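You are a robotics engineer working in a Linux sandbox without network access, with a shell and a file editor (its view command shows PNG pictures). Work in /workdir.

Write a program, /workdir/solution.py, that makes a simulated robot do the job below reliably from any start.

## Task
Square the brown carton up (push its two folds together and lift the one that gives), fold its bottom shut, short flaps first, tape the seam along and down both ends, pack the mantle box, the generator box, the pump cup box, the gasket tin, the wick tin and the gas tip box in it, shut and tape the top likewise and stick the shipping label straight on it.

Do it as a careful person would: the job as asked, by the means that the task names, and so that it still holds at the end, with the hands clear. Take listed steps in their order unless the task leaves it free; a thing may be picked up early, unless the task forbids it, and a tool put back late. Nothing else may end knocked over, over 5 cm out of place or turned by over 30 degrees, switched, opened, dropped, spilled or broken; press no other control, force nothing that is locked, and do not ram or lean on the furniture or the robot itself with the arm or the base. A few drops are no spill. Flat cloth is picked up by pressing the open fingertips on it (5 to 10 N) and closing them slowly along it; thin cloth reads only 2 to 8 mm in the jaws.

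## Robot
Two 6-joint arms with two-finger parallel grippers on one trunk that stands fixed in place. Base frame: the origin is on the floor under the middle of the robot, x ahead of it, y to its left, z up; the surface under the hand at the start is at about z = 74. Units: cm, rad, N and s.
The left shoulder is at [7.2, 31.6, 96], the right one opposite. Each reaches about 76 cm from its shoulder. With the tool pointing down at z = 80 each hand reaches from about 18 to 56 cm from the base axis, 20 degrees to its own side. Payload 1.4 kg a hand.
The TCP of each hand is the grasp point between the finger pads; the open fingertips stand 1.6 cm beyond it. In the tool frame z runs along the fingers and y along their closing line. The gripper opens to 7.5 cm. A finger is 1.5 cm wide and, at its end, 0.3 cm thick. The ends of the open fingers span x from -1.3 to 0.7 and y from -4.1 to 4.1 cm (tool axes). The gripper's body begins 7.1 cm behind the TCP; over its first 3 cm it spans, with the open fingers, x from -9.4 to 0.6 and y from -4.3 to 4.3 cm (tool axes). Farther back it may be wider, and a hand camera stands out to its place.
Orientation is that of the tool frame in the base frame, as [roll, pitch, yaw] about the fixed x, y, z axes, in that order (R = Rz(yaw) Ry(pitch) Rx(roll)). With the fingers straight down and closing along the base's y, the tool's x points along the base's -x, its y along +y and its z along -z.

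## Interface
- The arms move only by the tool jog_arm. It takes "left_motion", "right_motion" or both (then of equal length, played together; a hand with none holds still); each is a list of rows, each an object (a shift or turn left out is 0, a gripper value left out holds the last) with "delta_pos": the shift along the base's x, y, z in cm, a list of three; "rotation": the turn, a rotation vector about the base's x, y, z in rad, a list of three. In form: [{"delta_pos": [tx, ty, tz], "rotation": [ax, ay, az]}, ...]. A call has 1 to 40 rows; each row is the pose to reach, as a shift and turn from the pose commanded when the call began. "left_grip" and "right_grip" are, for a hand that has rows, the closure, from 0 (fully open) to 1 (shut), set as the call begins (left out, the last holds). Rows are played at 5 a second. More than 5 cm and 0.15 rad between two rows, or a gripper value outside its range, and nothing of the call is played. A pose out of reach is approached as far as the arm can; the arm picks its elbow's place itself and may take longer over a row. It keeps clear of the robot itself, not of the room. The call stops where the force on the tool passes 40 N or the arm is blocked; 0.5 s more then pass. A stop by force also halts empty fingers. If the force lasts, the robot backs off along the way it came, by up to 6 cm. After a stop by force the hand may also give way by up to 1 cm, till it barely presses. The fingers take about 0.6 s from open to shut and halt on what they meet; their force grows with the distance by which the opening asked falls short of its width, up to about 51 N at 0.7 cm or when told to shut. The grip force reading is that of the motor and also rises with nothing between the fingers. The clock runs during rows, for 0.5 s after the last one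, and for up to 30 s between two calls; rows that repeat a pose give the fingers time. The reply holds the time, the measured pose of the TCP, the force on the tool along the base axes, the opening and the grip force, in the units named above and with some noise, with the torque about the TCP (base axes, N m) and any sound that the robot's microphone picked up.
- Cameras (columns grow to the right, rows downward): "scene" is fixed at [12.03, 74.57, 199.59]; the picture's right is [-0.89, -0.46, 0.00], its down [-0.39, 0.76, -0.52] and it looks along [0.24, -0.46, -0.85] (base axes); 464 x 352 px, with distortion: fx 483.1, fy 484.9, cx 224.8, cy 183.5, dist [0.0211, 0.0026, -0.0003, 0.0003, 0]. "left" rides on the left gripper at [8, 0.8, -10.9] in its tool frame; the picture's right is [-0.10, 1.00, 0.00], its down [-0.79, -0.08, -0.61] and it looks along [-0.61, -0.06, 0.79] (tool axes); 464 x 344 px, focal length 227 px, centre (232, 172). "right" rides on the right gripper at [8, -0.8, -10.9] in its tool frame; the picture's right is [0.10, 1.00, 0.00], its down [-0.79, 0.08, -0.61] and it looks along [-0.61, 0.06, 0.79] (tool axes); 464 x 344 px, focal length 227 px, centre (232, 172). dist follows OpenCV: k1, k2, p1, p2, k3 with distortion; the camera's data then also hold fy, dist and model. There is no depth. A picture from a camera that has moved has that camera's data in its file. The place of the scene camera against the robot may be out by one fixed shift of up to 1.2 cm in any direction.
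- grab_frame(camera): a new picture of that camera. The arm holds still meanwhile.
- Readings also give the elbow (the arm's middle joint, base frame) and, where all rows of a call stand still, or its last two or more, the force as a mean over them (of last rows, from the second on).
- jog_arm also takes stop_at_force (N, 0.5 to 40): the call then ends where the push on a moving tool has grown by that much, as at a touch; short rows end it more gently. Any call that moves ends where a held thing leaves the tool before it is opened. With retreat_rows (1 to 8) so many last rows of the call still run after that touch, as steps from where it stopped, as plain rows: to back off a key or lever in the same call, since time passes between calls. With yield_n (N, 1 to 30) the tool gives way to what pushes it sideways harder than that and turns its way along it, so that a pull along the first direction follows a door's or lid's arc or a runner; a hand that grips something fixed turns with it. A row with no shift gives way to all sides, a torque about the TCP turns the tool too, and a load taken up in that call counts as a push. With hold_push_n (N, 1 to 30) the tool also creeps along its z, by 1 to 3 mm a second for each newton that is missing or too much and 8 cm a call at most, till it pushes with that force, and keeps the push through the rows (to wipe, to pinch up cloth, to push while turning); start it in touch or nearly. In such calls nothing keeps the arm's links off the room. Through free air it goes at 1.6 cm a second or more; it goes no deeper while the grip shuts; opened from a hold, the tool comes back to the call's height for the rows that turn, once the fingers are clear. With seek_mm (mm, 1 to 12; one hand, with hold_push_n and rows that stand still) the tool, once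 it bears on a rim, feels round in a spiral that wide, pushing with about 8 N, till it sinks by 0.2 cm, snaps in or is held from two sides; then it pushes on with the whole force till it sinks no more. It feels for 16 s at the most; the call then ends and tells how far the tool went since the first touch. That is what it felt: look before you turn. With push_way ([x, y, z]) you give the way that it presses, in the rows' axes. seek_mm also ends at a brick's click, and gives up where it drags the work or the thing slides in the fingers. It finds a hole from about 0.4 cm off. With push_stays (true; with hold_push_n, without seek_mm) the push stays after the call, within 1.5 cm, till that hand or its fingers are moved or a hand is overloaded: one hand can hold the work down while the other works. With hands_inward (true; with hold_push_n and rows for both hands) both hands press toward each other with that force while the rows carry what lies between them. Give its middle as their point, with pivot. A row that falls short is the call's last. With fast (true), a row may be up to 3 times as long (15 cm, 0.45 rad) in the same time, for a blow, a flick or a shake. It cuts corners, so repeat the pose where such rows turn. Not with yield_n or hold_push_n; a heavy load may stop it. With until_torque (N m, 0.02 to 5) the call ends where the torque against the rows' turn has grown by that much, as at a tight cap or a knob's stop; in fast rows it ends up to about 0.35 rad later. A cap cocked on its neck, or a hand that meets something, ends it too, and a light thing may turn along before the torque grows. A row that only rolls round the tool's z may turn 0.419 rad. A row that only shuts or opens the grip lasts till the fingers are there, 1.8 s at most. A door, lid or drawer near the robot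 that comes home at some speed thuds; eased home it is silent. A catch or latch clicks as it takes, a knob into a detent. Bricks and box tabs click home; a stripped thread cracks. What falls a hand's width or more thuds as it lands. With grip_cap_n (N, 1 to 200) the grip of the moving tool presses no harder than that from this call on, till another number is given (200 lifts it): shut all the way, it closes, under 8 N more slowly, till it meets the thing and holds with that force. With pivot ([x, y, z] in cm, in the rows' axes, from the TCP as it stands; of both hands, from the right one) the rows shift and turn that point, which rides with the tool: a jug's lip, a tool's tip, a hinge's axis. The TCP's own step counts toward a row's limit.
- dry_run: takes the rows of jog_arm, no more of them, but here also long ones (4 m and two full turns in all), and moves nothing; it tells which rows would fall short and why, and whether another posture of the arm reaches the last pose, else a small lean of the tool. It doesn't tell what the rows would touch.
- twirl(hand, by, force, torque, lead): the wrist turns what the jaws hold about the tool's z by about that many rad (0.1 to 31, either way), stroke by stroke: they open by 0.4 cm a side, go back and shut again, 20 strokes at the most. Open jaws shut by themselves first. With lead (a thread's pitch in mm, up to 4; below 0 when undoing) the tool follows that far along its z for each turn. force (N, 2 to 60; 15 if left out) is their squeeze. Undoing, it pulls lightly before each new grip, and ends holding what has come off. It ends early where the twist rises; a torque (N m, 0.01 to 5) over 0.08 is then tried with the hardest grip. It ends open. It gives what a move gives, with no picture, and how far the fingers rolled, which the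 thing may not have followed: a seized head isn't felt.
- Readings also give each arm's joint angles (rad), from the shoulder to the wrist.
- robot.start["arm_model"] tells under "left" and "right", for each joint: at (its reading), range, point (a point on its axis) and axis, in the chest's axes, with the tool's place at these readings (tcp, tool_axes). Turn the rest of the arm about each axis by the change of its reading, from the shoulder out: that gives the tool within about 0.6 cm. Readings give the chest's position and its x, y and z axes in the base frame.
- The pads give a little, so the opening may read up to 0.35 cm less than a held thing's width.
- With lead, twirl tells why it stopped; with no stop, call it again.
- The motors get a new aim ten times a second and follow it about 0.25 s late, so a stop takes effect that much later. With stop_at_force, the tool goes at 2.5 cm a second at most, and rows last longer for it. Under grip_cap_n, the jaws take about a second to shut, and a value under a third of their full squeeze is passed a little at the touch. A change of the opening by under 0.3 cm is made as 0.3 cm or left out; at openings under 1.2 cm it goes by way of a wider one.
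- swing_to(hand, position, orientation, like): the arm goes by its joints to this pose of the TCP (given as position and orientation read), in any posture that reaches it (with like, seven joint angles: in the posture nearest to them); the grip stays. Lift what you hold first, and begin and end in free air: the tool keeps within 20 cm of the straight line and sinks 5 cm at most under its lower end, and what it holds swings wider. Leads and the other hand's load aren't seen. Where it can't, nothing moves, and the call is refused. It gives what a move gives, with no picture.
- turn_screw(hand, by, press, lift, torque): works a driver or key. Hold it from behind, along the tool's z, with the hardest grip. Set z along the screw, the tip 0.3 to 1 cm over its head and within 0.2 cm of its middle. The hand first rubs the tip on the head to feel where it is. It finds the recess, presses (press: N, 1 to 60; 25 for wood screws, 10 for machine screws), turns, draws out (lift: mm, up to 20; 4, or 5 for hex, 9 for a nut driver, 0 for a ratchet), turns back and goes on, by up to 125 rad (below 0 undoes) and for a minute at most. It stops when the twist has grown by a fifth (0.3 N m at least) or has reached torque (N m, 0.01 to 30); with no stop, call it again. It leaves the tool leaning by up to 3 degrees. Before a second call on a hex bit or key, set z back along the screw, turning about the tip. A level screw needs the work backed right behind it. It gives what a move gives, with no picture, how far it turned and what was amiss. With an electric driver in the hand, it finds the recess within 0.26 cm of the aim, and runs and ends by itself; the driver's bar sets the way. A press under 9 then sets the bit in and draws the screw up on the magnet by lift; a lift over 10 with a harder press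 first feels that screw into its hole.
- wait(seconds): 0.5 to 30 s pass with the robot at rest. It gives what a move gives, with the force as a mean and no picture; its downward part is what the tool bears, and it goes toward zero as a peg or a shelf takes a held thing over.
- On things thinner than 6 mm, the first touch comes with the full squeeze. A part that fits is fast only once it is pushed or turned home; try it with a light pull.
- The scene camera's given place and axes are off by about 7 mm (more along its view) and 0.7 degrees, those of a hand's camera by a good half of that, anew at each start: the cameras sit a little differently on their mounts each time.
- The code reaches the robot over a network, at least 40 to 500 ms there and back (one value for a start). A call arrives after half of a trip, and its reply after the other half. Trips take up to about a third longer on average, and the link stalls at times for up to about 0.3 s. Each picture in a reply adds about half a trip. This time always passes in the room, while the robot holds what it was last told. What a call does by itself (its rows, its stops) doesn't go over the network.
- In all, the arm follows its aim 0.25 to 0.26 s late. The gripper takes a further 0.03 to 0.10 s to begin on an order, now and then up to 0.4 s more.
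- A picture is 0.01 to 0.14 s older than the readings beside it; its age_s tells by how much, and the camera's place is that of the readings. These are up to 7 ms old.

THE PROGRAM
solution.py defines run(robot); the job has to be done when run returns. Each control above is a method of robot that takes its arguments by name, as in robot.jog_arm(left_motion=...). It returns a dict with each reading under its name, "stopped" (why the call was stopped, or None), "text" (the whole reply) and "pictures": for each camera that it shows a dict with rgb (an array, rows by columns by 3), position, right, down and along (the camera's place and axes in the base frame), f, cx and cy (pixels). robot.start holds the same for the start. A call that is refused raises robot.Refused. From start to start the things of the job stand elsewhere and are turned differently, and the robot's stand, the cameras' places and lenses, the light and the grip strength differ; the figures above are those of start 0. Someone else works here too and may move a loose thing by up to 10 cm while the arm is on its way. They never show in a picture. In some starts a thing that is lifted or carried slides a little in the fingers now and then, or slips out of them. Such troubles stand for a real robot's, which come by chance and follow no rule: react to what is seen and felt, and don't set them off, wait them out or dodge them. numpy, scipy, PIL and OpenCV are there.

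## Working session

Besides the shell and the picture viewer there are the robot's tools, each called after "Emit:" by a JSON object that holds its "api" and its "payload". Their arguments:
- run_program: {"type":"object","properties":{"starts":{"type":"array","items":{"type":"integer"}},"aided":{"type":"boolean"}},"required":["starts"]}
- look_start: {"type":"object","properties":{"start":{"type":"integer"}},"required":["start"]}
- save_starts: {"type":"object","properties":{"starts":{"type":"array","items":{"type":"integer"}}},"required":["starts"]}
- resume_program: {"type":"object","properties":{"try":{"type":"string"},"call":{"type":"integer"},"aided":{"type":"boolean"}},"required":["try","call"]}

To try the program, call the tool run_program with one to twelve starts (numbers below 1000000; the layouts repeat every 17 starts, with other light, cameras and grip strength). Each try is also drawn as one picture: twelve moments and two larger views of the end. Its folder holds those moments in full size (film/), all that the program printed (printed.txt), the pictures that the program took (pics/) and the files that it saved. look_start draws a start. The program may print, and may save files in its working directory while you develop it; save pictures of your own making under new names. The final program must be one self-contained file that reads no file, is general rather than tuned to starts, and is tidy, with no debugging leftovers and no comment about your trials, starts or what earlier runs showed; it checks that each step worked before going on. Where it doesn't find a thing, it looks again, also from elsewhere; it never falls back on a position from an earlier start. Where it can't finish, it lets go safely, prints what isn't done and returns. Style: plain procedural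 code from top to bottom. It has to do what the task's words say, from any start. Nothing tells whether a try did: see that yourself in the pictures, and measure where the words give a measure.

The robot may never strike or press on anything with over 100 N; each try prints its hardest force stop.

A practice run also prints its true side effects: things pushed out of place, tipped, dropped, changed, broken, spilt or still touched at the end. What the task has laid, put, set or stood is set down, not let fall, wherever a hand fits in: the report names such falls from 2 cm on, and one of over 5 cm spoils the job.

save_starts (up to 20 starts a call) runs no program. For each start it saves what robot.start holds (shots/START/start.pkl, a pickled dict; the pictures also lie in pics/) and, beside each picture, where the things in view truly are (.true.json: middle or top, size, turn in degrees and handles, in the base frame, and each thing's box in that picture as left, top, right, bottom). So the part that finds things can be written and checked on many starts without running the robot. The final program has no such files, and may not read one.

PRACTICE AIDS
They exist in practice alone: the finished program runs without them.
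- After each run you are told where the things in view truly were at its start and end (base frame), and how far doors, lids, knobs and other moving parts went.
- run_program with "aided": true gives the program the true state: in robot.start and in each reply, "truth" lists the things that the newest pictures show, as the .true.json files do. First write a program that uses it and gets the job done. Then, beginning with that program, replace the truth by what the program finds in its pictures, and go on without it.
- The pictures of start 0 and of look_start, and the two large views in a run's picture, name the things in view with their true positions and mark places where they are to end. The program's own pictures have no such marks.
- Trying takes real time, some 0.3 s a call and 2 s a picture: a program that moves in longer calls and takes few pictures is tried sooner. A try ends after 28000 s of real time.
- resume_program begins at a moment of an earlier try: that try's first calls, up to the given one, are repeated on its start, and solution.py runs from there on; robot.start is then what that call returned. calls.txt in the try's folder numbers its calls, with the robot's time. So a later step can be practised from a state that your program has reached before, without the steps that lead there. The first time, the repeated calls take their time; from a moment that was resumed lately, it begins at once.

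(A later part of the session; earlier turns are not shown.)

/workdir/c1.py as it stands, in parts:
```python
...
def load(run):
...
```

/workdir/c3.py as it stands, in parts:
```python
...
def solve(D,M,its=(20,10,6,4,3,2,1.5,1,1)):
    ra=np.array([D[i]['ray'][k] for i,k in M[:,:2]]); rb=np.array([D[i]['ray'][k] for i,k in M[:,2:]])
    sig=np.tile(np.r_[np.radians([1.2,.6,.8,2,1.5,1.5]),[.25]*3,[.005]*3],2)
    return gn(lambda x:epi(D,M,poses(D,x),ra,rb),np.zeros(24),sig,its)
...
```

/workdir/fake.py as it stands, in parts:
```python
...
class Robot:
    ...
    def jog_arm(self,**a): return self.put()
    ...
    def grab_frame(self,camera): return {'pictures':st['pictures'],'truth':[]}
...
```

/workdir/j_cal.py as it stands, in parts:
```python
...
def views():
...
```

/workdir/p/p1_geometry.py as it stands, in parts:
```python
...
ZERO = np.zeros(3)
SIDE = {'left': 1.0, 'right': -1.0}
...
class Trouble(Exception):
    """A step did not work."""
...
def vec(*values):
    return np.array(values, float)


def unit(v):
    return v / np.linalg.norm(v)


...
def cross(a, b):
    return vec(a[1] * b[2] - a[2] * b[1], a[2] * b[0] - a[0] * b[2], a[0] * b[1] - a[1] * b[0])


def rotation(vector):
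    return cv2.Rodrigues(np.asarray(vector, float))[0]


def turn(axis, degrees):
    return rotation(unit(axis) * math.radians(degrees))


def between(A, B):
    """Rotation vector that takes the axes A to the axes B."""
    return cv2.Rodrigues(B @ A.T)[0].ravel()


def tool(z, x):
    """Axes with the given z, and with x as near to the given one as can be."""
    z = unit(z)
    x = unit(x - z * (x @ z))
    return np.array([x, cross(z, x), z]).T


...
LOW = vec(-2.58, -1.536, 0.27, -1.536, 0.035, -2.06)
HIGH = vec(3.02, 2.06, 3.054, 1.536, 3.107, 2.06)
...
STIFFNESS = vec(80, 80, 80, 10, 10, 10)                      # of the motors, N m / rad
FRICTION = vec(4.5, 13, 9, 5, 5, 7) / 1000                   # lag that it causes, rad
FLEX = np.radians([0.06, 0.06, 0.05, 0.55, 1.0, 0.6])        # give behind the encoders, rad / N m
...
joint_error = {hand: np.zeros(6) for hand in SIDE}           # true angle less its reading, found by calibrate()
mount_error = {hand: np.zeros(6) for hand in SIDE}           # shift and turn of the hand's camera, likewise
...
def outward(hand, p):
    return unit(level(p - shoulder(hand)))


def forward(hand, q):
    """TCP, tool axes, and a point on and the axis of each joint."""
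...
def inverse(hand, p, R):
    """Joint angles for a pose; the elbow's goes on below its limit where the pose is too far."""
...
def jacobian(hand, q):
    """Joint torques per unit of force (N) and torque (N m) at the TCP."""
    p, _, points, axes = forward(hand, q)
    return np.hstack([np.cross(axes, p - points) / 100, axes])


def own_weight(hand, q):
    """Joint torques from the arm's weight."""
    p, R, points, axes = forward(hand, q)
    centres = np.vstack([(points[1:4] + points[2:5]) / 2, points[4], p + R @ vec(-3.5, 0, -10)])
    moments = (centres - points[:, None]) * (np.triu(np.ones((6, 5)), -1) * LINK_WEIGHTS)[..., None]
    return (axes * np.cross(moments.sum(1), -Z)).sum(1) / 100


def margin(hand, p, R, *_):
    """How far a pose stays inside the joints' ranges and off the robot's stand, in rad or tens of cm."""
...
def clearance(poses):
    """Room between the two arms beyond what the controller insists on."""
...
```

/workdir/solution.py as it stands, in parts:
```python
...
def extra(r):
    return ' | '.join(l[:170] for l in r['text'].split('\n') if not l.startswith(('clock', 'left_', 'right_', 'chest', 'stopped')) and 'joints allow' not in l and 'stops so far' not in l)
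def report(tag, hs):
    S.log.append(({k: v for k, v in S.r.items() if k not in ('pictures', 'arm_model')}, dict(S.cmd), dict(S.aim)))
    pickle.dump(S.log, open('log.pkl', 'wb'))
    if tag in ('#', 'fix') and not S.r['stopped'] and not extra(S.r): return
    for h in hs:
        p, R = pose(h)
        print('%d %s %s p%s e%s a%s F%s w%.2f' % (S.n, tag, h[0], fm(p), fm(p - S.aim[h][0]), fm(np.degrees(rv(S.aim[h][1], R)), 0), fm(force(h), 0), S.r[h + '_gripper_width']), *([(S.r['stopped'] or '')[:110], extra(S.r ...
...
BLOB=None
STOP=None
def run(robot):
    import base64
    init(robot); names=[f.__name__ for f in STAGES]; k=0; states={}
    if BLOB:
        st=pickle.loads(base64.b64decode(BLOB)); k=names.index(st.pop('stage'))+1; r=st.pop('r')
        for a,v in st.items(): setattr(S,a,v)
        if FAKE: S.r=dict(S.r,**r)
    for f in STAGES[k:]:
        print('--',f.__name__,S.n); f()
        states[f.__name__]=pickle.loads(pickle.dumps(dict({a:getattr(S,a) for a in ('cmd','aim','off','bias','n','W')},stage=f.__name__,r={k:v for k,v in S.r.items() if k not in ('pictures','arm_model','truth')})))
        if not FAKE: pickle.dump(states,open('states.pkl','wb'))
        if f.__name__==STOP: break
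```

View /workdir/v/m.png

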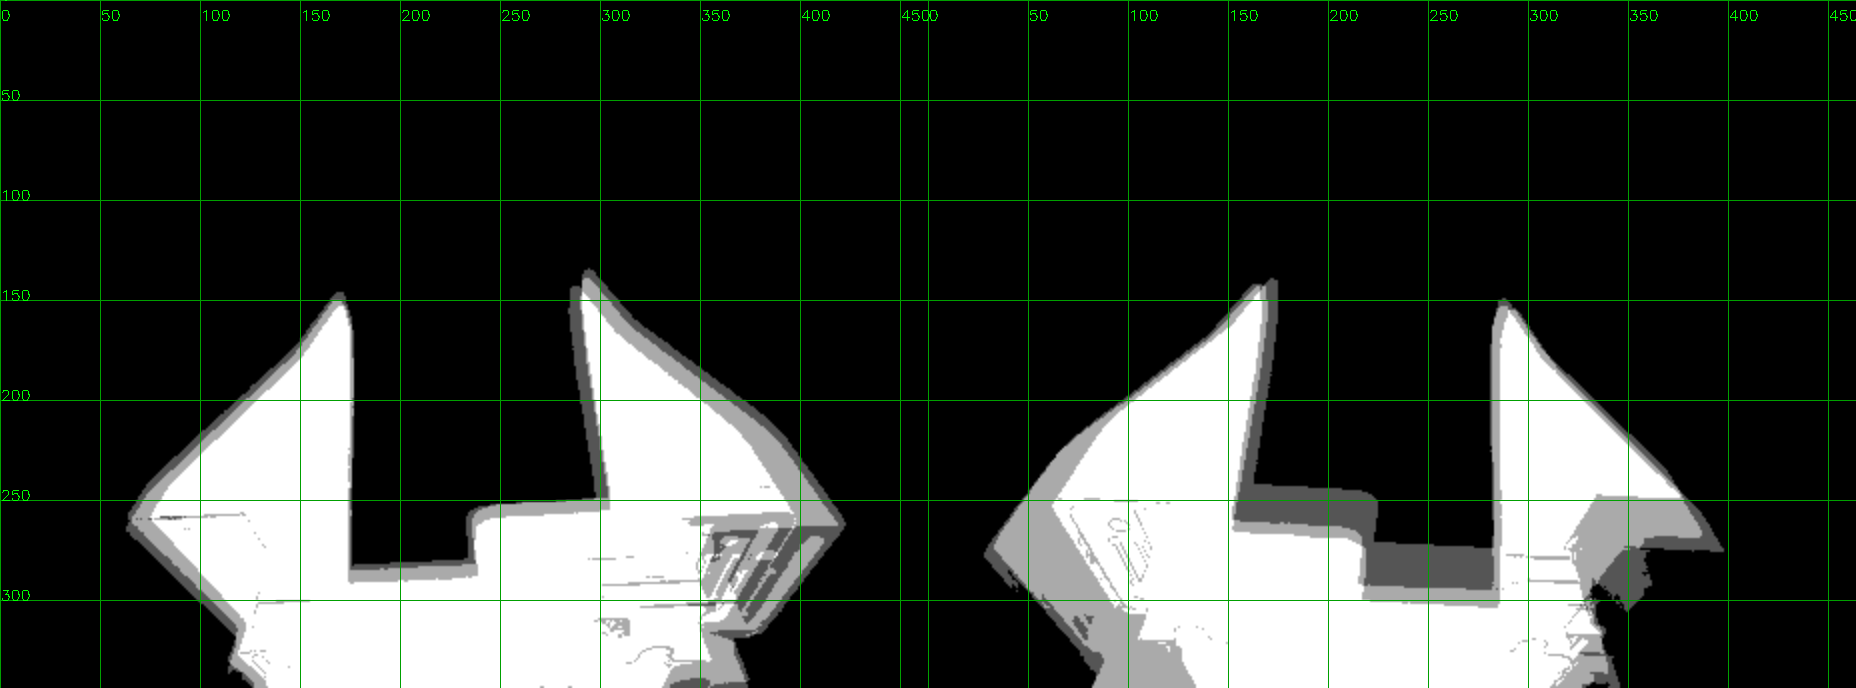

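```bash
cd /workdir; cat > p/p3_views.py <<'E'


# ---------------------------------------------------------------- pictures

FOCAL, CENTRE = 227.2, vec(231.5, 171.5)
MOUNT = {hand: (vec(8.0, 0.8 * s, -10.93), tool(vec(-0.6093, -0.0598 * s, 0.7907), vec(-0.0977 * s, 0.9952, 0)))
         for hand, s in SIDE.items()}
FINGER_ENDS = np.array([[0.3, -3.9, 1.5], [0.3, 3.9, 1.5]])          # of the open jaws, in the tool's axes
OWN_HAND = np.array([[168, 128], [186, 148], [182, 235], [275, 235], [275, 148], [292, 125], [320, 150], [400, 205],
                     [435, 260], [464, 344], [0, 344], [20, 265], [60, 210], [140, 152]])

white = {hand: np.zeros(2) for hand in SIDE}                 # each camera's colour cast


def make_view(hand, picture, jaws_open=True):
    """A picture with the joint readings that it was taken at and a mask of what the hand leaves free."""
    place, axes = MOUNT[hand]
    R = np.array([picture[key] for key in ('right', 'down', 'along')]).T @ axes.T
    q = inverse(hand, np.array(picture['position']) - R @ place, R)
    rgb = np.asarray(picture['rgb'], np.uint8)
    free = np.ones(rgb.shape[:2], np.uint8)
    cv2.fillPoly(free, [OWN_HAND], 0)
    if not jaws_open:
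        free[125:, 100:364] = 0
    view = {'hand': hand, 'q': q + FLEX * own_weight(hand, q), 'rgb': rgb, 'free': free}
    view['camera'] = camera_pose(view, joint_error[hand], mount_error[hand])
    return view


def camera_pose(view, joints, mount):
    p, R = forward(view['hand'], view['q'] + joints)[:2]
    place, axes = MOUNT[view['hand']]
    return p + R @ (place + mount[:3]), R @ axes @ rotation(mount[3:])


def project(camera, points):
    """Pixels of points; those behind the camera land far outside the picture."""
    local = (points - camera[0]) @ camera[1]
    return np.where(local[..., 2:] > 1, CENTRE + FOCAL * local[..., :2] / np.maximum(local[..., 2:], 1), -9999)


def sample(image, pixels):
    """Values of an image at an array of pixels with two leading axes; 0 outside."""
    return cv2.remap(image, pixels.astype(np.float32), None, cv2.INTER_LINEAR)


def features(view):
    """Rays to and descriptors of the distinct points of a picture."""
    points, codes = cv2.SIFT_create(0, 3, 0.015).detectAndCompute(cv2.cvtColor(view['rgb'], cv2.COLOR_RGB2GRAY), view['free'])
    if len(points) < 2:
        return np.zeros((2, 3)) + Z, np.zeros((2, 128))
    rays = np.c_[(np.array([point.pt for point in points]) - 0.25 - CENTRE) / FOCAL, np.ones(len(points))]
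    return rays / np.linalg.norm(rays, axis=1, keepdims=True), np.sqrt(codes / codes.sum(1, keepdims=True))


def epipolar(cameras, pairs):
    """By how many pixels each pair of rays misses meeting."""
    i, j, a, b = pairs
    places, axes = (np.array(part) for part in zip(*cameras))
    a, b, base = np.einsum('nij,nj->ni', axes[i], a), np.einsum('nij,nj->ni', axes[j], b), places[j] - places[i]
    return FOCAL * (np.cross(a, b) * base).sum(1) / np.sqrt((np.cross(base, a) ** 2 + np.cross(base, b) ** 2).sum(1))


def match(views):
    """Pairs of rays from two views that seem to show the same point."""
    found = [features(view) for view in views]
    parts = []
    for i, (rays, codes) in enumerate(found):
        for j, (other_rays, other_codes) in enumerate(found[:i]):
            unlike = 1 - codes @ other_codes.T
            best, two = unlike.argmin(1), np.partition(unlike, 1, axis=1)
            sure = (two[:, 0] < 0.6 * two[:, 1]) & (unlike.argmin(0)[best] == np.arange(len(best)))
            parts.append((np.full(sure.sum(), i), np.full(sure.sum(), j), rays[sure], other_rays[best[sure]]))
    pairs = [np.concatenate(part) for part in zip(*parts)]
    near = np.abs(epipolar([view['camera'] for view in views], pairs)) < 28
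    return [part[near] for part in pairs]


def finger_ends(views):
    """Pixels of the two fingertips, which stay dark while the background changes."""
    bright = np.percentile([view['rgb'].max(2) for view in views], 85, axis=0).astype(np.float32)
    ends = []
    for column, row in project(MOUNT[views[0]['hand']], FINGER_ENDS).round().astype(int):
        patch = cv2.resize(bright[row - 16:row + 24, column - 20:column + 20], None, fx=4, fy=4)
        dark = patch < (np.percentile(patch, 3) + np.median(patch[:60])) / 2
        _, parts, sizes, _ = cv2.connectedComponentsWithStats(dark.astype(np.uint8))
        rows, columns = np.nonzero(parts == 1 + sizes[1:, cv2.CC_STAT_AREA].argmax())
        ends.append((column - 20.375 + columns[rows < rows.min() + 12].mean() / 4, row - 16.375 + rows.min() / 4))
    return np.array(ends)


def improve(misses, x, prior, spread, scale):
    """One robust Gauss-Newton step. misses(x) are in pixels; those far beyond the scale count little."""
    r = misses(x)
    J = np.array([(misses(x + 1e-4 * spread * e) - r) / 1e-4 for e in np.eye(len(x))]).T
    weights = 0.4 / scale ** 2 / (1 + (r / scale) ** 2) ** 2
    return x - spread * np.linalg.solve(J.T @ (J * weights[:, None]) + np.eye(len(x)), J.T @ (weights * r) + (x - prior) / spread)
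E
cat > t.py <<'E'
exec(open('p/p1_geometry.py').read()+open('p/p3_views.py').read())
import pickle,time
np.set_printoptions(precision=2,suppress=True,linewidth=170)
out=[]
for s in (1,8,29):
    D=pickle.load(open('runs/111_start%d/views.pkl'%s,'rb'))
    V=[make_view(d['h'],d['cam']) for d in D if d['h']!='scene']
    t=time.time(); pairs=match(V); print(len(pairs[0]),time.time()-t)
    def cams(x): x=dict(zip(SIDE,x.reshape(2,2,6))); return [camera_pose(v,*x[v['hand']]) for v in V]
    sp=np.tile(np.r_[np.radians([1.3,.6,.8,2,1.5,1.5]),[.25]*3,[.005]*3],2); x=np.zeros(24)
    for c in (20,10,6,4,3,2,1.5,1,1): x=improve(lambda x:epipolar(cams(x),pairs),x,0,sp,c)
    print(np.median(abs(epipolar(cams(x),pairs))),time.time()-t)
    for h,y in zip(SIDE,x.reshape(2,12)):
        e=finger_ends([v for v in V if v['hand']==h]); place,axes=MOUNT[h]; cam=(place+y[6:9],axes@rotation(y[9:]))
        r=np.c_[(e-CENTRE)/FOCAL,[1,1]]@cam[1].T; P=cam[0]+r*((1.5-cam[0][2])/r[:,2:])
        print(h,np.degrees(y[:6]),y[6:9],np.degrees(y[9:]),e.ravel(),P[:,:2].ravel())
E
python3 t.py
```

```text
17738 2.5966010093688965
0.5067847445919851 4.122597694396973
left [ 0.42 -0.17  0.09 -3.44 -2.59 -1.58] [-0.21 -0.07  0.23] [0.01 0.34 0.36] [167.99 148.88 293.05 138.12] [ 0.59 -3.9   0.55  3.89]
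right [-1.74 -0.67  0.66 -0.58 -0.55  0.55] [-0.01  0.28  0.28] [0.06 0.36 0.2 ] [162.82 141.38 287.13 152.38] [ 0.59 -3.91  0.52  3.87]
12871 2.0744619369506836
0.4561975870864178 3.4366562366485596
left [ 0.1  -0.53  0.12  0.61 -0.24 -0.35] [-0.28 -0.07  0.12] [-0.18 -0.05 -0.  ] [168.93 145.38 294.12 134.12] [ 0.63 -3.94  0.67  3.86]
right [ 0.01 -1.01  0.41  1.28  1.05  0.82] [ 0.26  0.01 -0.52] [0.24 0.11 0.11] [171.43 138.62 287.54 148.62] [ 0.66 -3.91  0.64  3.75]
15403 2.2521374225616455
0.5547042618135257 3.8089330196380615
left [-1.76  0.13  0.45  1.94 -0.32 -2.19] [ 0.34  0.11 -0.33] [0.34 0.3  0.31] [169.98 152.38 287.41 142.12] [ 0.63 -3.86  0.62  3.86]
right [ 1.41 -0.13  0.42 -2.78 -0.86  0.01] [-0.14  0.26  0.56] [ 0.24 -0.49 -0.47] [165.34 141.88 292.52 153.88] [ 0.59 -3.95  0.56  3.85]
```

```bash
cd /workdir; sed -i 's/FINGER_ENDS = np.array(\[\[0.3, -3.9, 1.5\], \[0.3, 3.9, 1.5\]\])/FINGER_ENDS = np.array([[0.6, -3.9, 1.5], [0.6, 3.86, 1.5]])/' p/p3_views.py; cat > t.py <<'E'
exec(open('p/p1_geometry.py').read()+open('p/p3_views.py').read())
import pickle,time,lay
np.set_printoptions(precision=2,suppress=True,linewidth=170)
out=[]
for s in (1,8,29):
    D=pickle.load(open('runs/111_start%d/views.pkl'%s,'rb'))
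    V=[make_view(d['h'],d['cam']) for d in D if d['h']!='scene']
    pairs=match(V)
    def cams(x): x=dict(zip(SIDE,x.reshape(2,2,6))); return [camera_pose(v,*x[v['hand']]) for v in V]
    sp=np.tile(np.r_[np.radians([1.3,.6,.8,2,1.5,1.5]),[.25]*3,[.005]*3],2); x=np.zeros(24)
    for c in (20,10,6,4,3,2,1.5,1,1): x=improve(lambda x:epipolar(cams(x),pairs),x,0,sp,c)
    for v,c in zip(V,cams(x)): v['camera']=c
    T={o['name']:o for d in D for o in d['truth']}
    pickle.dump((V,T,x),open('v/V%d.pkl'%s,'wb'))
    xs,ys=np.meshgrid(np.arange(85,15,-.2),np.arange(70,-70,-.2),indexing='ij'); P=np.stack([xs,ys,xs*0+74.6],-1)
    A=[]
    for v in V:
        u=project(v['camera'],P); im=sample(v['rgb'],u).astype(np.float32); im[sample(v['free'],u)<1]=np.nan; A.append(im)
    out.append(np.nan_to_num(np.nanmedian(A,0)))
    for n,o in T.items():
        if 'size' in o and 'centre' in o and n!='red tape gun':
            c=np.array(o['centre']); c[2]=o['foot_top_z'][1]; P=c+np.random.uniform(-.45,.45,(1,60,3))*[*o['size'][:2],0]@turn(Z,o['yaw']).T*(.75 if 'tin' in n else 1); L=[]
            for v in V:
                u=project(v['camera'],P)
                if (sample(v['free'],u)>0).all():
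                    t=np.log(sample(v['rgb'],u)[0]+8.); L.append(np.median(np.c_[t[:,0]-t[:,1],t[:,1]-t[:,2],t.max(1)],0))
            if L: print(s,n,len(L),np.median(L,0),np.min(L,0),np.max(L,0))
cv2.imwrite('v/m.png',np.vstack(out)[:,:,::-1])
E
python3 t.py 2>&1 | grep -v Warn
```

```text
  out.append(np.nan_to_num(np.nanmedian(A,0)))
[ WARN:0@17.256] global loadsave.cpp:1063 imwrite_ Unsupported depth image for selected encoder is fallbacked to CV_8U.
1 brown carton 15 [0.2  0.37 5.24] [0.2  0.36 5.15] [0.2  0.37 5.32]
1 mantle box 7 [0.29 0.17 5.31] [0.11 0.13 5.24] [0.38 0.19 5.46]
1 generator box 9 [0.11 0.16 5.11] [-0.08 -0.11  4.96] [0.14 0.26 5.3 ]
1 pump cup box 7 [0.03 0.16 5.07] [0.01 0.1  4.94] [0.12 0.3  5.31]
1 gasket tin 14 [0.17 0.54 5.34] [0.14 0.42 4.95] [0.21 0.92 5.57]
1 wick tin 11 [0.03 0.1  5.18] [0.02 0.09 5.01] [0.07 0.16 5.34]
1 gas tip box 8 [0.02 0.09 5.2 ] [0.02 0.08 5.15] [0.02 0.1  5.25]
1 shipping label 8 [0.01 0.05 5.37] [0.01 0.05 5.23] [0.02 0.06 5.5 ]
1 order board 1 [0.2  0.34 5.24] [0.2  0.34 5.24] [0.2  0.34 5.24]
1 label feeder 3 [0.01 0.07 4.93] [0.01 0.06 4.75] [0.03 0.1  5.23]
8 mantle box 2 [0.63 0.21 5.39] [0.61 0.2  5.38] [0.65 0.22 5.4 ]
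8 generator box 13 [-0.07 -0.08  5.14] [-0.09 -0.09  4.9 ] [-0.02 -0.04  5.27]
8 pump cup box 2 [-0.15  0.35  5.09] [-0.18  0.34  5.03] [-0.12  0.37  5.16]
8 gasket tin 9 [0.19 0.88 5.46] [0.12 0.71 5.35] [0.21 0.91 5.52]
8 wick tin 7 [0.11 0.17 4.72] [0.03 0.13 4.45] [0.22 0.37 4.83]
8 gas tip box 11 [0.05 0.09 5.47] [0.   0.05 5.28] [0.06 0.1  5.52]
8 shipping label 4 [0.03 0.1  5.28] [0.03 0.1  5.19] [0.04 0.1  5.31]
8 packing tool board 1 [0.49 0.47 4.97] [0.49 0.47 4.97] [0.49 0.47 4.97]
8 label feeder 4 [0.03 0.1  5.2 ] [0.02 0.09 5.14] [0.03 0.1  5.24]
8 brown carton 8 [0.26 0.43 5.26] [0.21 0.39 5.06] [0.27 0.43 5.31]
8 order board 2 [0.25 0.44 5.25] [0.25 0.44 5.24] [0.25 0.44 5.27]
29 mantle box 7 [0.26 0.21 5.41] [0.2  0.14 5.3 ] [0.38 0.26 5.46]
29 generator box 7 [0.15 0.14 5.24] [-0.08 -0.06  5.04] [0.19 0.26 5.46]
29 pump cup box 8 [-0.03  0.02  5.11] [-0.19  0.01  4.73] [0.   0.15 5.19]
29 gasket tin 8 [0.35 0.57 5.19] [0.16 0.39 4.88] [0.67 0.67 5.49]
29 wick tin 11 [-0.1   0.29  4.62] [-0.27  0.07  4.52] [0.18 0.34 5.29]
29 gas tip box 13 [0.12 0.15 5.29] [0.01 0.05 4.39] [0.16 0.26 5.38]
29 shipping label 8 [ 0.01 -0.    5.38] [ 0.01 -0.01  5.18] [0.03 0.07 5.5 ]
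29 order board 3 [0.16 0.25 5.24] [0.16 0.23 5.19] [0.17 0.32 5.26]
29 label feeder 4 [ 0.01 -0.    5.24] [ 0.01 -0.01  5.23] [0.02 0.07 5.28]
29 brown carton 10 [0.18 0.31 5.26] [0.18 0.25 5.2 ] [0.19 0.32 5.36]
```

View /workdir/v/m.png

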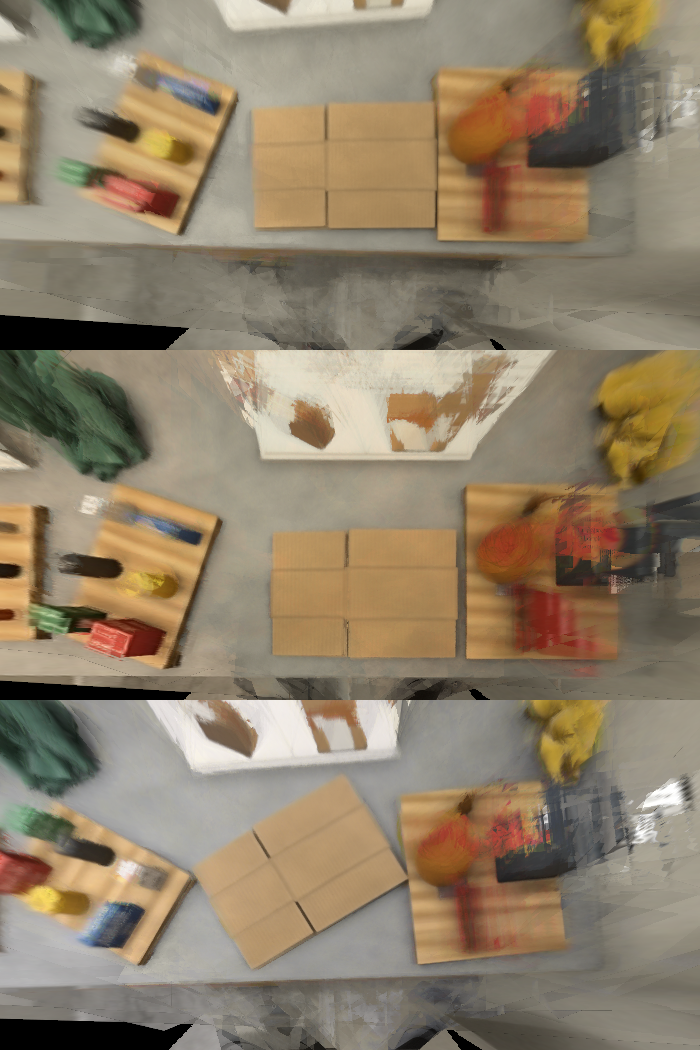

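```bash
cd /workdir
cat > d1.py <<'E'
exec(open('p/p1_geometry.py').read()+open('p/p3_views.py').read())
np.set_printoptions(precision=2,suppress=True,linewidth=170)
rng=np.random.default_rng(2)
free=np.ones((344,464),np.uint8); cv2.fillPoly(free,[OWN_HAND],0)
def aimed(h,at,frm,roll):
    d=unit(at-frm); o=outward(h,frm); B=tool(d,turn(d,roll)@(-o-.3*Z)); A=tool(vec(-.3,0,1),X); R=B@A.T
    return frm-R@MOUNT[h][0],R
def safe(p,R):
    J=forward('left',inverse('left',p,R))[2]; c=p+R@vec(10,0,-11)
    return margin('left',p,R)>.11 and p[2]>89 and p[0]<53 and c[0]<55 and 11<p[1]<43 and 10<c[1]<45 and c[2]>90 and J[4][1]<41 and J[2][1]<40 and R[2,2]<-.4
M=np.diag([1,-1,1.])
C=[]
while len(C)<500:
    a=(rng.uniform(38,72),rng.uniform(-8,50),74,rng.uniform(16,54),rng.uniform(8,45),rng.uniform(95,122),rng.uniform(-110,110)); a=np.round(a)
    p,R=aimed('left',a[:3],a[3:6],a[6])
    if safe(p,R) and clearance({'left':(p,R),'right':(M@p,M@R@M)})>5: C.append((a,inverse('left',p,R)))
sp=np.tile(np.r_[np.radians([1.3,.6,.8,2,1.5,1.5]),[.07]*3,[.005]*3],2)
def scene(xf,ys,ob,lab):
    P=[(vec(xf+.35*t,ys+u,75+t),vec(-.94,0,.34),1) for t in (3,10,17,24) for u in (-16,-6,6,16)]
    P+=[(vec(ob[0]+a,ob[1]+b,78),Z,.35) for a in (-6,6) for b in (-10,0,10)]+[(vec(lab[0]+a,lab[1]+b,82.7),Z,.6) for a in (-4,4) for b in (-2,2)]+[(vec(lab[0]-3+a,ys+b,75),Z,.15) for a in (-12,-5,5,12) for b in (4,)]
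    return P
SC=[scene(64,-3,(40,35),(41,-47)),scene(72,0,(47,42),(48,-43)),scene(79,2,(54,38),(53,-40))]
def info(q):
    out=[]
    for P in SC:
        pts=np.array([p[0] for p in P]); n=len(P); H=np.zeros((24+3*n,)*2)
        for k,h in enumerate(SIDE):
            v={'hand':h,'q':q}; f=lambda y,pts=pts:project(camera_pose(v,y[:6],y[6:]),pts)
            u=f(np.zeros(12)); c=camera_pose(v,np.zeros(6),np.zeros(6))[0]; Jc=np.array([(f(1e-4*sp[:12]*e)-u)/1e-4 for e in np.eye(12)]); Jp=np.array([(f(np.zeros(12),pts+1e-4*e)-u)/1e-4 for e in np.eye(3)])
            ok=sample(free,u[None])[0]
            for i,(pt,nr,w) in enumerate(P):
                d=np.linalg.norm(c-pt); cs=(c-pt)@nr/d
                if not ok[i] or cs<.5: continue
                J=np.zeros((2,24+3*n)); J[:,12*k:12*k+12]=Jc[:,i].T; J[:,24+3*i:27+3*i]=Jp[:,i].T; H+=J.T@J*w*min(1,(38/d)**3)*cs**2/1.5**2
        out.append(H)
    return out
I=[info(q) for a,q in C]
W=[]
for h,s in SIDE.items():
    for p,z in ((vec(48,4*s,78),vec(.8,-.3*s,-.6)),(vec(42,6*s,92),vec(.2,-.6*s,-.8)),(vec(45,38*s,78),-Z),(vec(45,0,88),vec(.3,-.1*s,-1))):
        q=inverse(h,p,tool(z,-X)); J=np.zeros((3,24)); k=12*(s<0); J[:,k:k+6]=jacobian(h,q)[:,:3].T*100*sp[:6]; W.append(J)
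W=np.vstack(W)
def cost(Hs):
    t=0
    for H in Hs:
        S=np.linalg.inv(H+np.diag(np.r_[np.ones(24),np.full(len(H)-24,1e-3)]))[:24,:24]; t+=np.trace(W@S@W.T)/8
    return (t/3)**.5
G=np.array([(x,y,77.) for x in range(26,70,4) for y in range(-2,62,4)])
def cover(q):
    c=camera_pose({'hand':'left','q':q},np.zeros(6),np.zeros(6)); d=c[0]-G
    return (sample(free,project(c,G)[None])[0]>0)*np.clip((d[:,2]/np.linalg.norm(d,axis=1)-.5)/.25,0,1)
CV=[cover(q) for a,q in C]
def total(sel): return cost([sum(I[i][k] for i in sel) for k in range(3)])+1.2*np.mean(np.clip(1-sum(CV[i] for i in sel)/3,0,1)**2)
sel=[]
for n in range(12):
    sel.append(min(range(len(C)),key=lambda i:total(sel+[i]) if i not in sel else 99)); print(n,total(sel),cost([sum(I[i][k] for i in sel) for k in range(3)]))
for n in range(12):
    rest=sel[1:]; sel=rest+[min(range(len(C)),key=lambda i:total(rest+[i]) if i not in rest else 99)]
print(total(sel),cost([sum(I[i][k] for i in sel) for k in range(3)]))
for i in sel: print(C[i][0],C[i][1],forward('left',C[i][1])[0])
print(sum(CV[i] for i in sel).reshape(11,-1).round(0).astype(int))
import pickle; pickle.dump([C[i] for i in sel],open('v/sel.pkl','wb'))
E
time OMP_NUM_THREADS=1 python3 d1.py
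```

```text
0 2.1384394447355253 1.365471687962191
1 1.5689886190530904 0.8867927998345764
2 1.1799746722929305 0.762342202880152
3 0.924654419631211 0.6351204205542018
4 0.7548555877423228 0.5907534212283873
5 0.625678552633678 0.5007171847684783
6 0.5530585329844248 0.46585327682026767
7 0.4833104033538644 0.42931617765877783
8 0.4369484585867152 0.3900135744576217
9 0.40394752089064573 0.3834003678141424
10 0.3739726929628083 0.3570559103186345
11 0.3480722748354289 0.3311554921912551
0.3224295529700974 0.3126003949857194
[ 55.  22.  74.  16.  25. 114. -97.] [-0.53 -0.58  2.1   1.18  0.96  0.71] [ 26.67  28.3  106.3 ]
[ 64.  -6.  74.  45.  14. 108. -94.] [0.08 0.56 1.49 0.59 0.85 1.43] [52.92 11.99 97.17]
[ 69.  13.  74.  38.  13. 109. -44.] [0.34 0.55 0.97 1.18 1.64 0.56] [ 49.89  13.43 102.47]
[ 40.  48.  74.  18.  27. 108.  91.] [ 1.   -0.06  2.47  1.24  2.45 -0.47] [23.2  29.36 95.69]
[  58.   39.   74.   46.   26.  112. -103.] [-0.22  0.34  1.34  1.13  1.52  1.49] [ 49.41  34.32 101.84]
[  47.    4.   74.   23.   16.  103. -106.] [ 0.06 -0.27  2.52  0.27  1.02  1.28] [33.19 15.99 94.05]
[ 67.  36.  74.  18.  30. 118. -39.] [-0.38 -0.31  1.56  1.35  1.28  0.3 ] [ 30.09  33.15 112.7 ]
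[ 49.  -7.  74.  46.  14. 115. -98.] [0.08 0.74 0.95 1.42 0.82 1.33] [ 49.03  11.84 101.95]
[ 68.   9.  74.  21.  25. 120.  59.] [ 0.89 -0.22  1.59  1.32  2.13 -0.49] [ 29.56  17.57 112.55]
[ 50.  45.  74.  26.  29. 120.  98.] [ 0.68 -0.19  1.93  1.4   2.36 -1.  ] [ 30.57  28.75 107.23]
[ 57.  -1.  74.  46.  33. 105.  59.] [ 0.08  0.66  0.88  1.41  1.03 -0.98] [ 49.86  20.95 100.1 ]
[ 71.  26.  74.  35.  25. 104. 107.] [ 0.62  0.11  2.47 -0.23  2.34 -1.66] [43.02 21.7  93.56]
[[2 2 2 3 3 3 3 2 2 2 3 4 4 4 4 3]
 [2 3 4 3 3 3 4 4 3 3 4 4 4 4 3 2]
 [2 4 4 3 3 5 3 4 4 4 4 4 4 4 3 3]
 [3 5 4 4 3 3 3 3 4 5 4 4 4 3 3 3]
 [4 5 5 4 5 4 3 3 4 5 5 4 4 3 3 2]
 [3 4 5 5 6 5 4 3 5 5 5 5 3 3 2 2]
 [4 4 5 7 7 4 4 4 6 7 6 5 4 3 3 3]
 [4 4 6 6 6 6 5 5 5 6 6 5 4 3 3 3]
 [4 5 6 6 7 7 5 5 5 6 5 5 4 3 3 2]
 [4 4 6 7 7 5 4 4 5 5 5 4 4 3 3 2]
 [3 4 4 4 6 5 3 4 4 4 4 3 3 3 2 2]]
real	0m20.169s
user	0m18.528s
sys	0m1.513s
```

```bash
cd /workdir; cat > p/p2_motion.py <<'E'


# ---------------------------------------------------------------- moving

OPEN = 7.5
link = {}                         # the robot and its newest reply
command, aim = {}, {}             # per hand: the pose last commanded, and the true waypoint that it was to bring about
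lag, bias = {}, {}                # per hand: joint angles added to commands against friction and what else is missed
load = {hand: (0, ZERO, ZERO) for hand in SIDE}              # weight held, its centre, and the point that does the pushing
borne = {hand: 0.0 for hand in SIDE}                         # as much of that weight as the hand has taken up


def readings(hand):
    return np.delete(link['reply'][hand + '_joint angles'], 2)


def width(hand):
    return link['reply'][hand + '_gripper_width']


def torques(hand, q, R, force):
    """What the joints give to exert a force and bear the load."""
    _, centre, tip = load[hand]
    weight = borne[hand] * Z
    return jacobian(hand, q) @ np.r_[force + weight, (cross(R @ centre, weight) + cross(R @ tip, force)) / 100]


def strain(hand):
    """Joint torques as the motors' lag behind their command shows them."""
    behind = inverse(hand, *command[hand]) - readings(hand)
    return STIFFNESS * (behind - np.clip(behind, -0.7 * FRICTION, 0.7 * FRICTION))


def pose(hand):
    """Where the hand truly is."""
    q = readings(hand)
    return forward(hand, q + joint_error[hand] + FLEX * (own_weight(hand, q) - strain(hand)))[:2]


def effort(hand):
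    """The force that the hand exerts."""
    q = readings(hand)
    R = forward(hand, q)[1]
    idle = torques(hand, q, R, ZERO)
    J = np.array([torques(hand, q, R, axis) - idle for axis in np.eye(3)]).T
    doubt = STIFFNESS * FRICTION
    return np.linalg.lstsq(J / doubt[:, None], (strain(hand) - idle) / doubt, rcond=None)[0]


def restart(hand):
    """Take the hand's present pose as its command, as the robot does after a stop."""
    command[hand] = forward(hand, readings(hand))[:2]
    aim[hand] = pose(hand) + (ZERO,)
    lag[hand], bias[hand], borne[hand] = np.zeros(6), np.zeros(6), 0.0


def blend(a, b, part):
    """The pose or waypoint that lies a part of the way from a to b."""
    return (a[0] + part * (b[0] - a[0]), rotation(part * between(a[1], b[1])) @ a[1],
            *[f + part * (g - f) for f, g in zip(a[2:], b[2:])])


def divide(start, goals, shift, angle):
    """Steps from start through the goals (each a pose or waypoint per hand), none longer than given."""
    steps = []
    for goal in goals:
        count = math.ceil(max(1e-6, *[max(np.linalg.norm(b[0] - a[0]) / shift, np.linalg.norm(between(a[1], b[1])) / angle,
                                          *[np.linalg.norm(g - f) / 1.8 for f, g in zip(a[2:], b[2:])])
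                                      for a, b in ((start[hand], goal[hand]) for hand in goal)]))
        steps += [{hand: blend(start[hand], goal[hand], k / count) for hand in goal} for k in range(1, count + 1)]
        start = goal
    return steps


def command_for(hand, waypoint):
    """The pose to command next so that the soft arm truly comes to the waypoint."""
    p, R, force = waypoint
    q = inverse(hand, p, R)
    lag[hand] = np.clip(lag[hand] + 4 * (q - inverse(hand, *aim[hand][:2])), -FRICTION, FRICTION)
    borne[hand] += np.clip(load[hand][0] - borne[hand], -0.7, 0.7)
    aim[hand] = waypoint
    given = torques(hand, q, R, force)
    q = q - joint_error[hand] - FLEX * (own_weight(hand, q) - given) + given / STIFFNESS + lag[hand] + bias[hand]
    return forward(hand, np.clip(q, LOW + 0.005, HIGH - 0.005))[:2]


def move(paths, step=2.6, angle=0.08, jaws=None, hold=0, **options):
    """Take one hand or both through as many waypoints each. Tells whether they got through without a stop."""
    goals = [{hand: (*w, ZERO)[:3] for hand, w in zip(paths, ways)} for ways in zip(*paths.values())]
    steps = divide(aim, goals, step, angle)
    if min(margin(hand, *w) for one in steps for hand, w in one.items()) < -0.12:
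        raise Trouble('a pose is out of reach')
    poses = [{hand: command_for(hand, w) for hand, w in one.items()} for one in steps + steps[-1:] * hold]
    poses = divide(command, poses, 4.8, 0.145)
    for first in range(0, len(poses), 40):
        call = dict(options, **{hand + '_grip': float(1 - opening / OPEN) for hand, opening in (jaws or {}).items()})
        for hand in paths:
            p, R = command[hand]
            call[hand + '_motion'] = [{'delta_pos': (one[hand][0] - p).tolist(), 'rotation': between(R, one[hand][1]).tolist()}
                                      for one in poses[first:first + 40]]
        reply = link['reply'] = link['robot'].jog_arm(**call)
        command.update(poses[first:first + 40][-1])
        if reply['stopped'] or 'out of reach' in reply['text']:
            for hand in SIDE if reply['stopped'] else paths:
                restart(hand)
            return False
    return True


def go(hand, *waypoints, jaws=None, **options):
    return move({hand: waypoints}, jaws=None if jaws is None else {hand: jaws}, **options)


def grip(hand, opening, hold=3, **options):
    return go(hand, aim[hand], jaws=opening, hold=hold, **options)


def settle(hand, tolerance=0.12):
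    """In free air, correct what the hand has fallen short of its aim."""
    for _ in range(2):
        p, R = pose(hand)
        if np.linalg.norm(p - aim[hand][0]) < tolerance:
            return
        miss = inverse(hand, *aim[hand][:2]) - inverse(hand, p, R)
        push = np.where(np.abs(miss) > 0.002, np.sign(miss) * FRICTION, lag[hand])
        bias[hand] = bias[hand] + np.where(push * lag[hand] > 0, miss, 0)
        lag[hand] = push
        go(hand, aim[hand], hold=1)


def by_joints(hand, *poses, count=6):
    """Waypoints from the first of the poses through the others, evenly spaced in the joints."""
    angles = [inverse(hand, *one[:2]) for one in poses]
    return [forward(hand, a + (b - a) * k / count)[:2] for a, b in zip(angles, angles[1:]) for k in range(1, count + 1)]


def swing(goals, **options):
    """Move hands quickly by their joints; goals holds as many poses for each."""
    return move({hand: by_joints(hand, aim[hand], *poses) for hand, poses in goals.items()}, step=3.5, angle=0.12, **options)
E
cat >> p/p3_views.py <<'E'


def look(hand):
    picture = link['robot'].grab_frame(camera=hand)['pictures'][hand]
    return make_view(hand, picture, width(hand) > OPEN - 0.5)


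def calibrate(views):
    """Find the errors of the joints' readings and of the cameras' mounts from how the views agree."""
    pairs = match(views)
    if len(pairs[0]) < 200:
        raise Trouble('the pictures show too little to calibrate the arms')
    ends = {hand: finger_ends([view for view in views if view['hand'] == hand]) for hand in SIDE}

    def misses(x):
        errors = dict(zip(SIDE, x.reshape(2, 2, 6)))
        cameras = [camera_pose(view, *errors[view['hand']]) for view in views]
        tips = [project((MOUNT[hand][0] + mount[:3], MOUNT[hand][1] @ rotation(mount[3:])), FINGER_ENDS) - ends[hand]
                for hand, (_, mount) in errors.items()]
        return np.r_[epipolar(cameras, pairs), np.tile(np.ravel(tips), 40) / 2]

    spread = np.tile(np.r_[np.radians([1.3, 0.6, 0.8, 2, 1.5, 1.5]), [0.25] * 3, [0.005] * 3], 2)
    x = np.zeros(24)
    for scale in (20, 14, 10, 6, 4, 3, 2, 1.5, 1, 1):
        x = improve(misses, x, 0, spread, scale, 0.08)
    if np.median(np.abs(misses(x))) > 1.5:
        raise Trouble('the views do not agree')
    for hand, (joints, mount) in zip(SIDE, x.reshape(2, 2, 6)):
        joint_error[hand], mount_error[hand] = joints, mount
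        aim[hand] = pose(hand) + (ZERO,)
    for view in views:
        view['camera'] = camera_pose(view, joint_error[view['hand']], mount_error[view['hand']])
E
sed -i 's/def improve(misses, x, prior, spread, scale):/def improve(misses, x, prior, spread, scale, trust):/; s|weights = 0.4 / scale \*\* 2|weights = trust / scale ** 2|' p/p3_views.py
cat > t.py <<'E'
exec(open('p/p1_geometry.py').read())
import pickle,itertools
Q=[q.round(2) for a,q in pickle.load(open('v/sel.pkl','rb'))]
def d(a,b): return abs(a-b).max()+.3*np.linalg.norm(a-b)
def L(o): 
    P=[vec(.3,.2,1.5,1.3,1.57,.3)]+[Q[i] for i in o]+[vec(0,0,1.7,1.1,1.57,0)]; return sum(d(a,b) for a,b in zip(P,P[1:]))
rng=np.random.default_rng(0); best=None
for k in range(30):
    o=list(rng.permutation(12))
    for it in range(1500):
        i,j=sorted(rng.choice(13,2,False)); n=o[:i]+o[i:j][::-1]+o[j:]
        if L(n)<L(o): o=n
    if best is None or L(o)<L(best): best=o
print([Q[i].tolist() for i in best],L(best))
for i,j in zip(best,best[1:]):
    P=[{h:forward(h,Q[i]+(Q[j]-Q[i])*t)[:2] for h in SIDE} for t in np.linspace(0,1,12)]
    T=np.array([p['left'][0] for p in P]); print(T.min(0).round(),T.max(0).round(),round(min(clearance(p) for p in P),1),round(min(margin('left',*p['left']) for p in P),2))
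E
python3 t.py
```

```text
[[0.89, -0.22, 1.59, 1.32, 2.13, -0.49], [0.68, -0.19, 1.93, 1.4, 2.36, -1.0], [1.0, -0.06, 2.47, 1.24, 2.45, -0.47], [0.62, 0.11, 2.47, -0.23, 2.34, -1.66], [0.08, 0.66, 0.88, 1.41, 1.03, -0.98], [0.34, 0.55, 0.97, 1.18, 1.64, 0.56], [0.08, 0.74, 0.95, 1.42, 0.82, 1.33], [-0.22, 0.34, 1.34, 1.13, 1.52, 1.49], [0.08, 0.56, 1.49, 0.59, 0.85, 1.43], [0.06, -0.27, 2.52, 0.27, 1.02, 1.28], [-0.53, -0.58, 2.1, 1.18, 0.96, 0.71], [-0.38, -0.31, 1.56, 1.35, 1.28, 0.3]] 16.52452442947566
[ 30.  18. 107.] [ 31.  29. 112.] 9.9 0.14
[23. 28. 96.] [ 30.  29. 107.] 15.3 0.14
[23. 22. 90.] [43. 29. 96.] 7.9 0.15
[43. 20. 93.] [ 52.  22. 100.] 7.2 0.13
[ 49.  13. 100.] [ 50.  21. 102.] 9.8 0.13
[ 48.  12. 100.] [ 50.  13. 102.] 9.8 0.12
[ 49.  12. 101.] [ 50.  34. 102.] 10.3 0.12
[49. 12. 97.] [ 54.  34. 102.] 10.2 0.27
[33. 12. 94.] [53. 16. 98.] 10.2 0.13
[27. 16. 94.] [ 33.  28. 106.] 19.8 0.13
[ 27.  28. 106.] [ 30.  33. 113.] 36.0 0.19
```

```bash
cd /workdir; df -h . | tail -1; du -sh runs; cat > p/p6_job.py <<'E'


# ---------------------------------------------------------------- the job

SURVEY = np.array([[0.89, -0.22, 1.59, 1.32, 2.13, -0.49], [0.68, -0.19, 1.93, 1.4, 2.36, -1.0],
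                   [1.0, -0.06, 2.47, 1.24, 2.45, -0.47], [0.62, 0.11, 2.37, -0.23, 2.34, -1.66],
                   [0.08, 0.66, 0.88, 1.41, 1.03, -0.98], [0.34, 0.55, 0.97, 1.18, 1.64, 0.56],
                   [0.08, 0.74, 0.95, 1.42, 0.82, 1.33], [-0.22, 0.34, 1.34, 1.13, 1.52, 1.49],
                   [0.08, 0.56, 1.49, 0.59, 0.85, 1.43], [0.06, -0.27, 2.52, 0.27, 1.02, 1.28],
                   [-0.53, -0.58, 2.1, 1.18, 0.96, 0.71], [-0.38, -0.31, 1.56, 1.35, 1.28, 0.3]])
known = {}


def survey():
    views = []
    for q in SURVEY:
        swing({hand: [forward(hand, q)[:2]] for hand in SIDE}, jaws=dict.fromkeys(SIDE, OPEN), hold=3)
        views += [look(hand) for hand in SIDE]
    calibrate(views)


STEPS = [survey]
E
cat > dev.py <<'E'


# ================= development harness =================
import pickle, base64, traceback, time
np.set_printoptions(precision=2, suppress=True, linewidth=170)
DEV = {'n': 0, 'log': [], 'looks': [], 'truth': {}, 'fake': False, 'stage': ''}
STATE = ['joint_error', 'mount_error', 'white', 'command', 'aim', 'lag', 'bias', 'load', 'borne', 'known']
def fm(v, d=1): return '[' + ' '.join('%.*f' % (d, x) for x in np.ravel(v)) + ']'
class Proxy:
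    def __init__(s, robot): s.r = robot; s.start = robot.start; s.Refused = getattr(robot, 'Refused', Exception)
    def jog_arm(s, **a):
        r = s.r.jog_arm(**a); DEV['n'] += 1
        DEV['log'].append((DEV['n'], DEV['stage'], {k: v for k, v in r.items() if k not in ('pictures', 'arm_model', 'truth')}, dict(command), dict(aim), [h for h in SIDE if h + '_motion' in a]))
        x = ' | '.join(l[:150] for l in r['text'].split('\n') if l and not l.startswith(('clock', 'left_', 'right_', 'chest', 'stopped')) and 'joints allow' not in l and 'stops so far' not in l)
        if r['stopped'] or x: print('  !', DEV['n'], (r['stopped'] or '')[:110], x)
        return r
    def wait(s, **a):
        DEV['n'] += 1; return s.r.wait(**a)
    def grab_frame(s, camera):
        r = s.r.grab_frame(camera=camera); DEV['n'] += 1
        T = {o['name']: o for o in r.get('truth') or []}
        if DEV.get('tn') != DEV['n'] - 1: DEV['truth'] = {}
        DEV['tn'] = DEV['n']; DEV['truth'].update(T)
        if not DEV['fake']:
            DEV['looks'].append(dict(n=DEV['n'], stage=DEV['stage'], hand=camera, png=cv2.imencode('.png', r['pictures'][camera]['rgb'])[1], cam={k: v for k, v in r['pictures'][camera].items() if k != 'rgb'}, truth=T,
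                                     w=width(camera) if camera in SIDE else 0))
        return r
exec(EXTRA)
def run(robot):
    link.update(robot=Proxy(robot), reply=robot.start)
    for hand in SIDE: restart(hand)
    steps = [s if callable(s) else s[1] for s in STEPS]; names = []
    for f in steps: names.append(f.__name__ + ('2' if f.__name__ in names else ''))
    k = 0; states = {}; g = globals()
    if BLOB:
        st = pickle.loads(base64.b64decode(BLOB)); k = names.index(st['stage']) + 1; DEV['n'] = st['n']
        for a in STATE: g[a].update(st[a])
        if DEV['fake']: link['reply'] = dict(link['reply'], **st['reply'])
    try:
        for f, name in list(zip(steps, names))[k:]:
            DEV['stage'] = name; print('--', name, DEV['n']); f()
            states[name] = pickle.loads(pickle.dumps(dict({a: g[a] for a in STATE}, stage=name, n=DEV['n'], reply={k: v for k, v in link['reply'].items() if k not in ('pictures', 'arm_model', 'truth')})))
            if name == STOP: break
        print('DONE', DEV['n'], link['reply']['clock'])
    except Exception as e:
        print('FAILED', DEV['stage'], DEV['n'], repr(e)[:200], ' < '.join('%s:%d' % (f.name, f.lineno) for f in traceback.extract_tb(e.__traceback__)[:0:-1][:5]))
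    if not DEV['fake']:
        pickle.dump(states, open('states.pkl', 'wb')); pickle.dump({k: DEV[k] for k in ('log', 'looks')}, open('dev.pkl', 'wb'))
E
echo "" > extra.py
cat > build.py <<'E'
"""python3 build.py [final | run_folder last_stage_done] [stop_stage] -> solution.py"""
import sys,pickle,base64,os,glob,py_compile
src=''.join(open(f).read() for f in sorted(glob.glob('p/p*.py'))); a=sys.argv[1:]; blob=None
if a!=['final']:
    if a and a[0].startswith('runs'):
        st=pickle.load(open(a[0]+'/states.pkl','rb'))[a[1]]; a=a[2:]
        blob=base64.b64encode(pickle.dumps(st)).decode(); print('resume call',st['n'])
    src+='\nBLOB=%r\nSTOP=%r\nEXTRA=%r\n'%(blob,a[0] if a else None,open('extra.py').read())+open('dev.py').read()
open('solution.py','w').write(src); py_compile.compile('solution.py',doraise=True)
E
python3 build.py
```

```text
/dev/vda        252G  2.5G   79G   4% /
910M	runs
```

Emit:
{"api": "run_program", "payload": {"starts": [7], "aided": true}}

```text
start 7: the program ran to its end; ended at 44 s after 36 calls; force stops 0; side effects: none; picture: runs/112_start7/film.png
truly, at the start (base frame, cm): brown carton middle [40.4, -10.3, 74.2], turned 13.0 degrees; mantle box middle [56.5, 29.4, 76.7], turned -145.0 degrees; brown carton inside top [41.4, -14.6, 81.8], turned 13.0 degrees; generator box middle [43.2, 46.3, 76.4], turned -145.0 degrees; pump cup box middle [48.1, 23.1, 76.6], turned -141.0 degrees; gasket tin middle [50.6, 38.1, 76.4], turned -145.0 degrees; wick tin middle [41.8, 31.5, 76.8], turned -141.0 degrees; gas tip box middle [34.4, 39.7, 76.5], turned -141.0 degrees; brown carton left wall middle [37.0, -11.1, 74.8], turned to 2.0 degrees (shut 90.0, open 0.0); brown carton left top flap middle [35.1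, -2.8, 74.8], turned to 0.0 degrees (shut 90.0, open 0.0); brown carton front top flap middle [38.4, -1.6, 74.2], turned to 0.0 degrees (shut 90.0, open 0.0); brown carton left bottom flap middle [38.9, -19.3, 74.8], turned to 0.0 degrees (shut 90.0, open 0.0); brown carton front bottom flap middle [42.4, -18.9, 74.2], turned to 0.0 degrees (shut 90.0, open 0.0); brown carton back wall middle [55.0, -6.9, 75.1], turned to 178.0 degrees (shut 90.0, open 0.0); brown carton back top flap middle [53.0, 1.8, 75.1], turned to 0.0 degrees (shut 90.0, open 0.0); brown carton back bottom flap middle [57.0, -15.5, 75.1], turned to 0.0 degrees (shut 90.0, open 0.0)
truly, at the end (base frame, cm): mantle box middle [56.5, 29.4, 76.7], turned -145.0 degrees; brown carton inside top [41.4, -14.6, 81.8], turned 13.0 degrees; generator box middle [43.2, 46.3, 76.4], turned -145.0 degrees; pump cup box middle [48.1, 23.1, 76.6], turned -141.0 degrees; gasket tin middle [50.6, 38.1, 76.4], turned -145.0 degrees; wick tin middle [41.8, 31.5, 76.8], turned -141.0 degrees; gas tip box middle [34.4, 39.7, 76.5], turned -141.0 degrees; shipping label middle [48.0, -50.4, 82.7], turned -88.0 degrees; red tape gun middle [46.9, -34.9, 78.1], turned 2.0 degrees; brown carton left bottom flap middle [38.9, -19.3, 74.8], turned to 0.0 degrees (shut 90.0, open 0.0); order board middle [45.9, 35.2, 74.6], turned -143.0 degrees; packing tool board middle [48.3, -41.9, 74.6], turned -88.0 degrees; label feeder middle [50.6, -50.3, 78.9], turned -88.0 degrees; brown carton left wall middle [37.0, -11.1, 74.8], turned to 2.0 degrees (shut 90.0, open 0.0)
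truly, parts that move: brown carton left wall turns from 90 (shut) to 0 (open) degrees: 2 at the start, 2 to 2 on the way, 2 at the end; brown carton left top flap turns from 90 (shut) to 0 (open) degrees: 0 at the start, 0 to 0 on the way, 0 at the end; brown carton front top flap turns from 90 (shut) to 0 (open) degrees: 0 at the start, 0 to 0 on the way, 0 at the end; brown carton left bottom flap turns from 90 (shut) to 0 (open) degrees: 0 at the start, 0 to 0 on the way, 0 at the end; brown carton front bottom flap turns from 90 (shut) to 0 (open) degrees: 0 at the start, 0 to 0 on the way, 0 at the end; brown carton back wall turns from 90 (shut) to 0 (open) degrees: 178 at the start, 178 to 178 on the way, 178 at the end; brown carton back top flap turns from 90 (shut) to 0 (open) degrees: 0 at the start, 0 to 0 on the way, 0 at the end; brown carton back bottom flap turns from 90 (shut) to 0 (open) degrees: 0 at the start, 0 to 0 on the way, 0 at the end
-- survey 0
DONE 36 43.8
```

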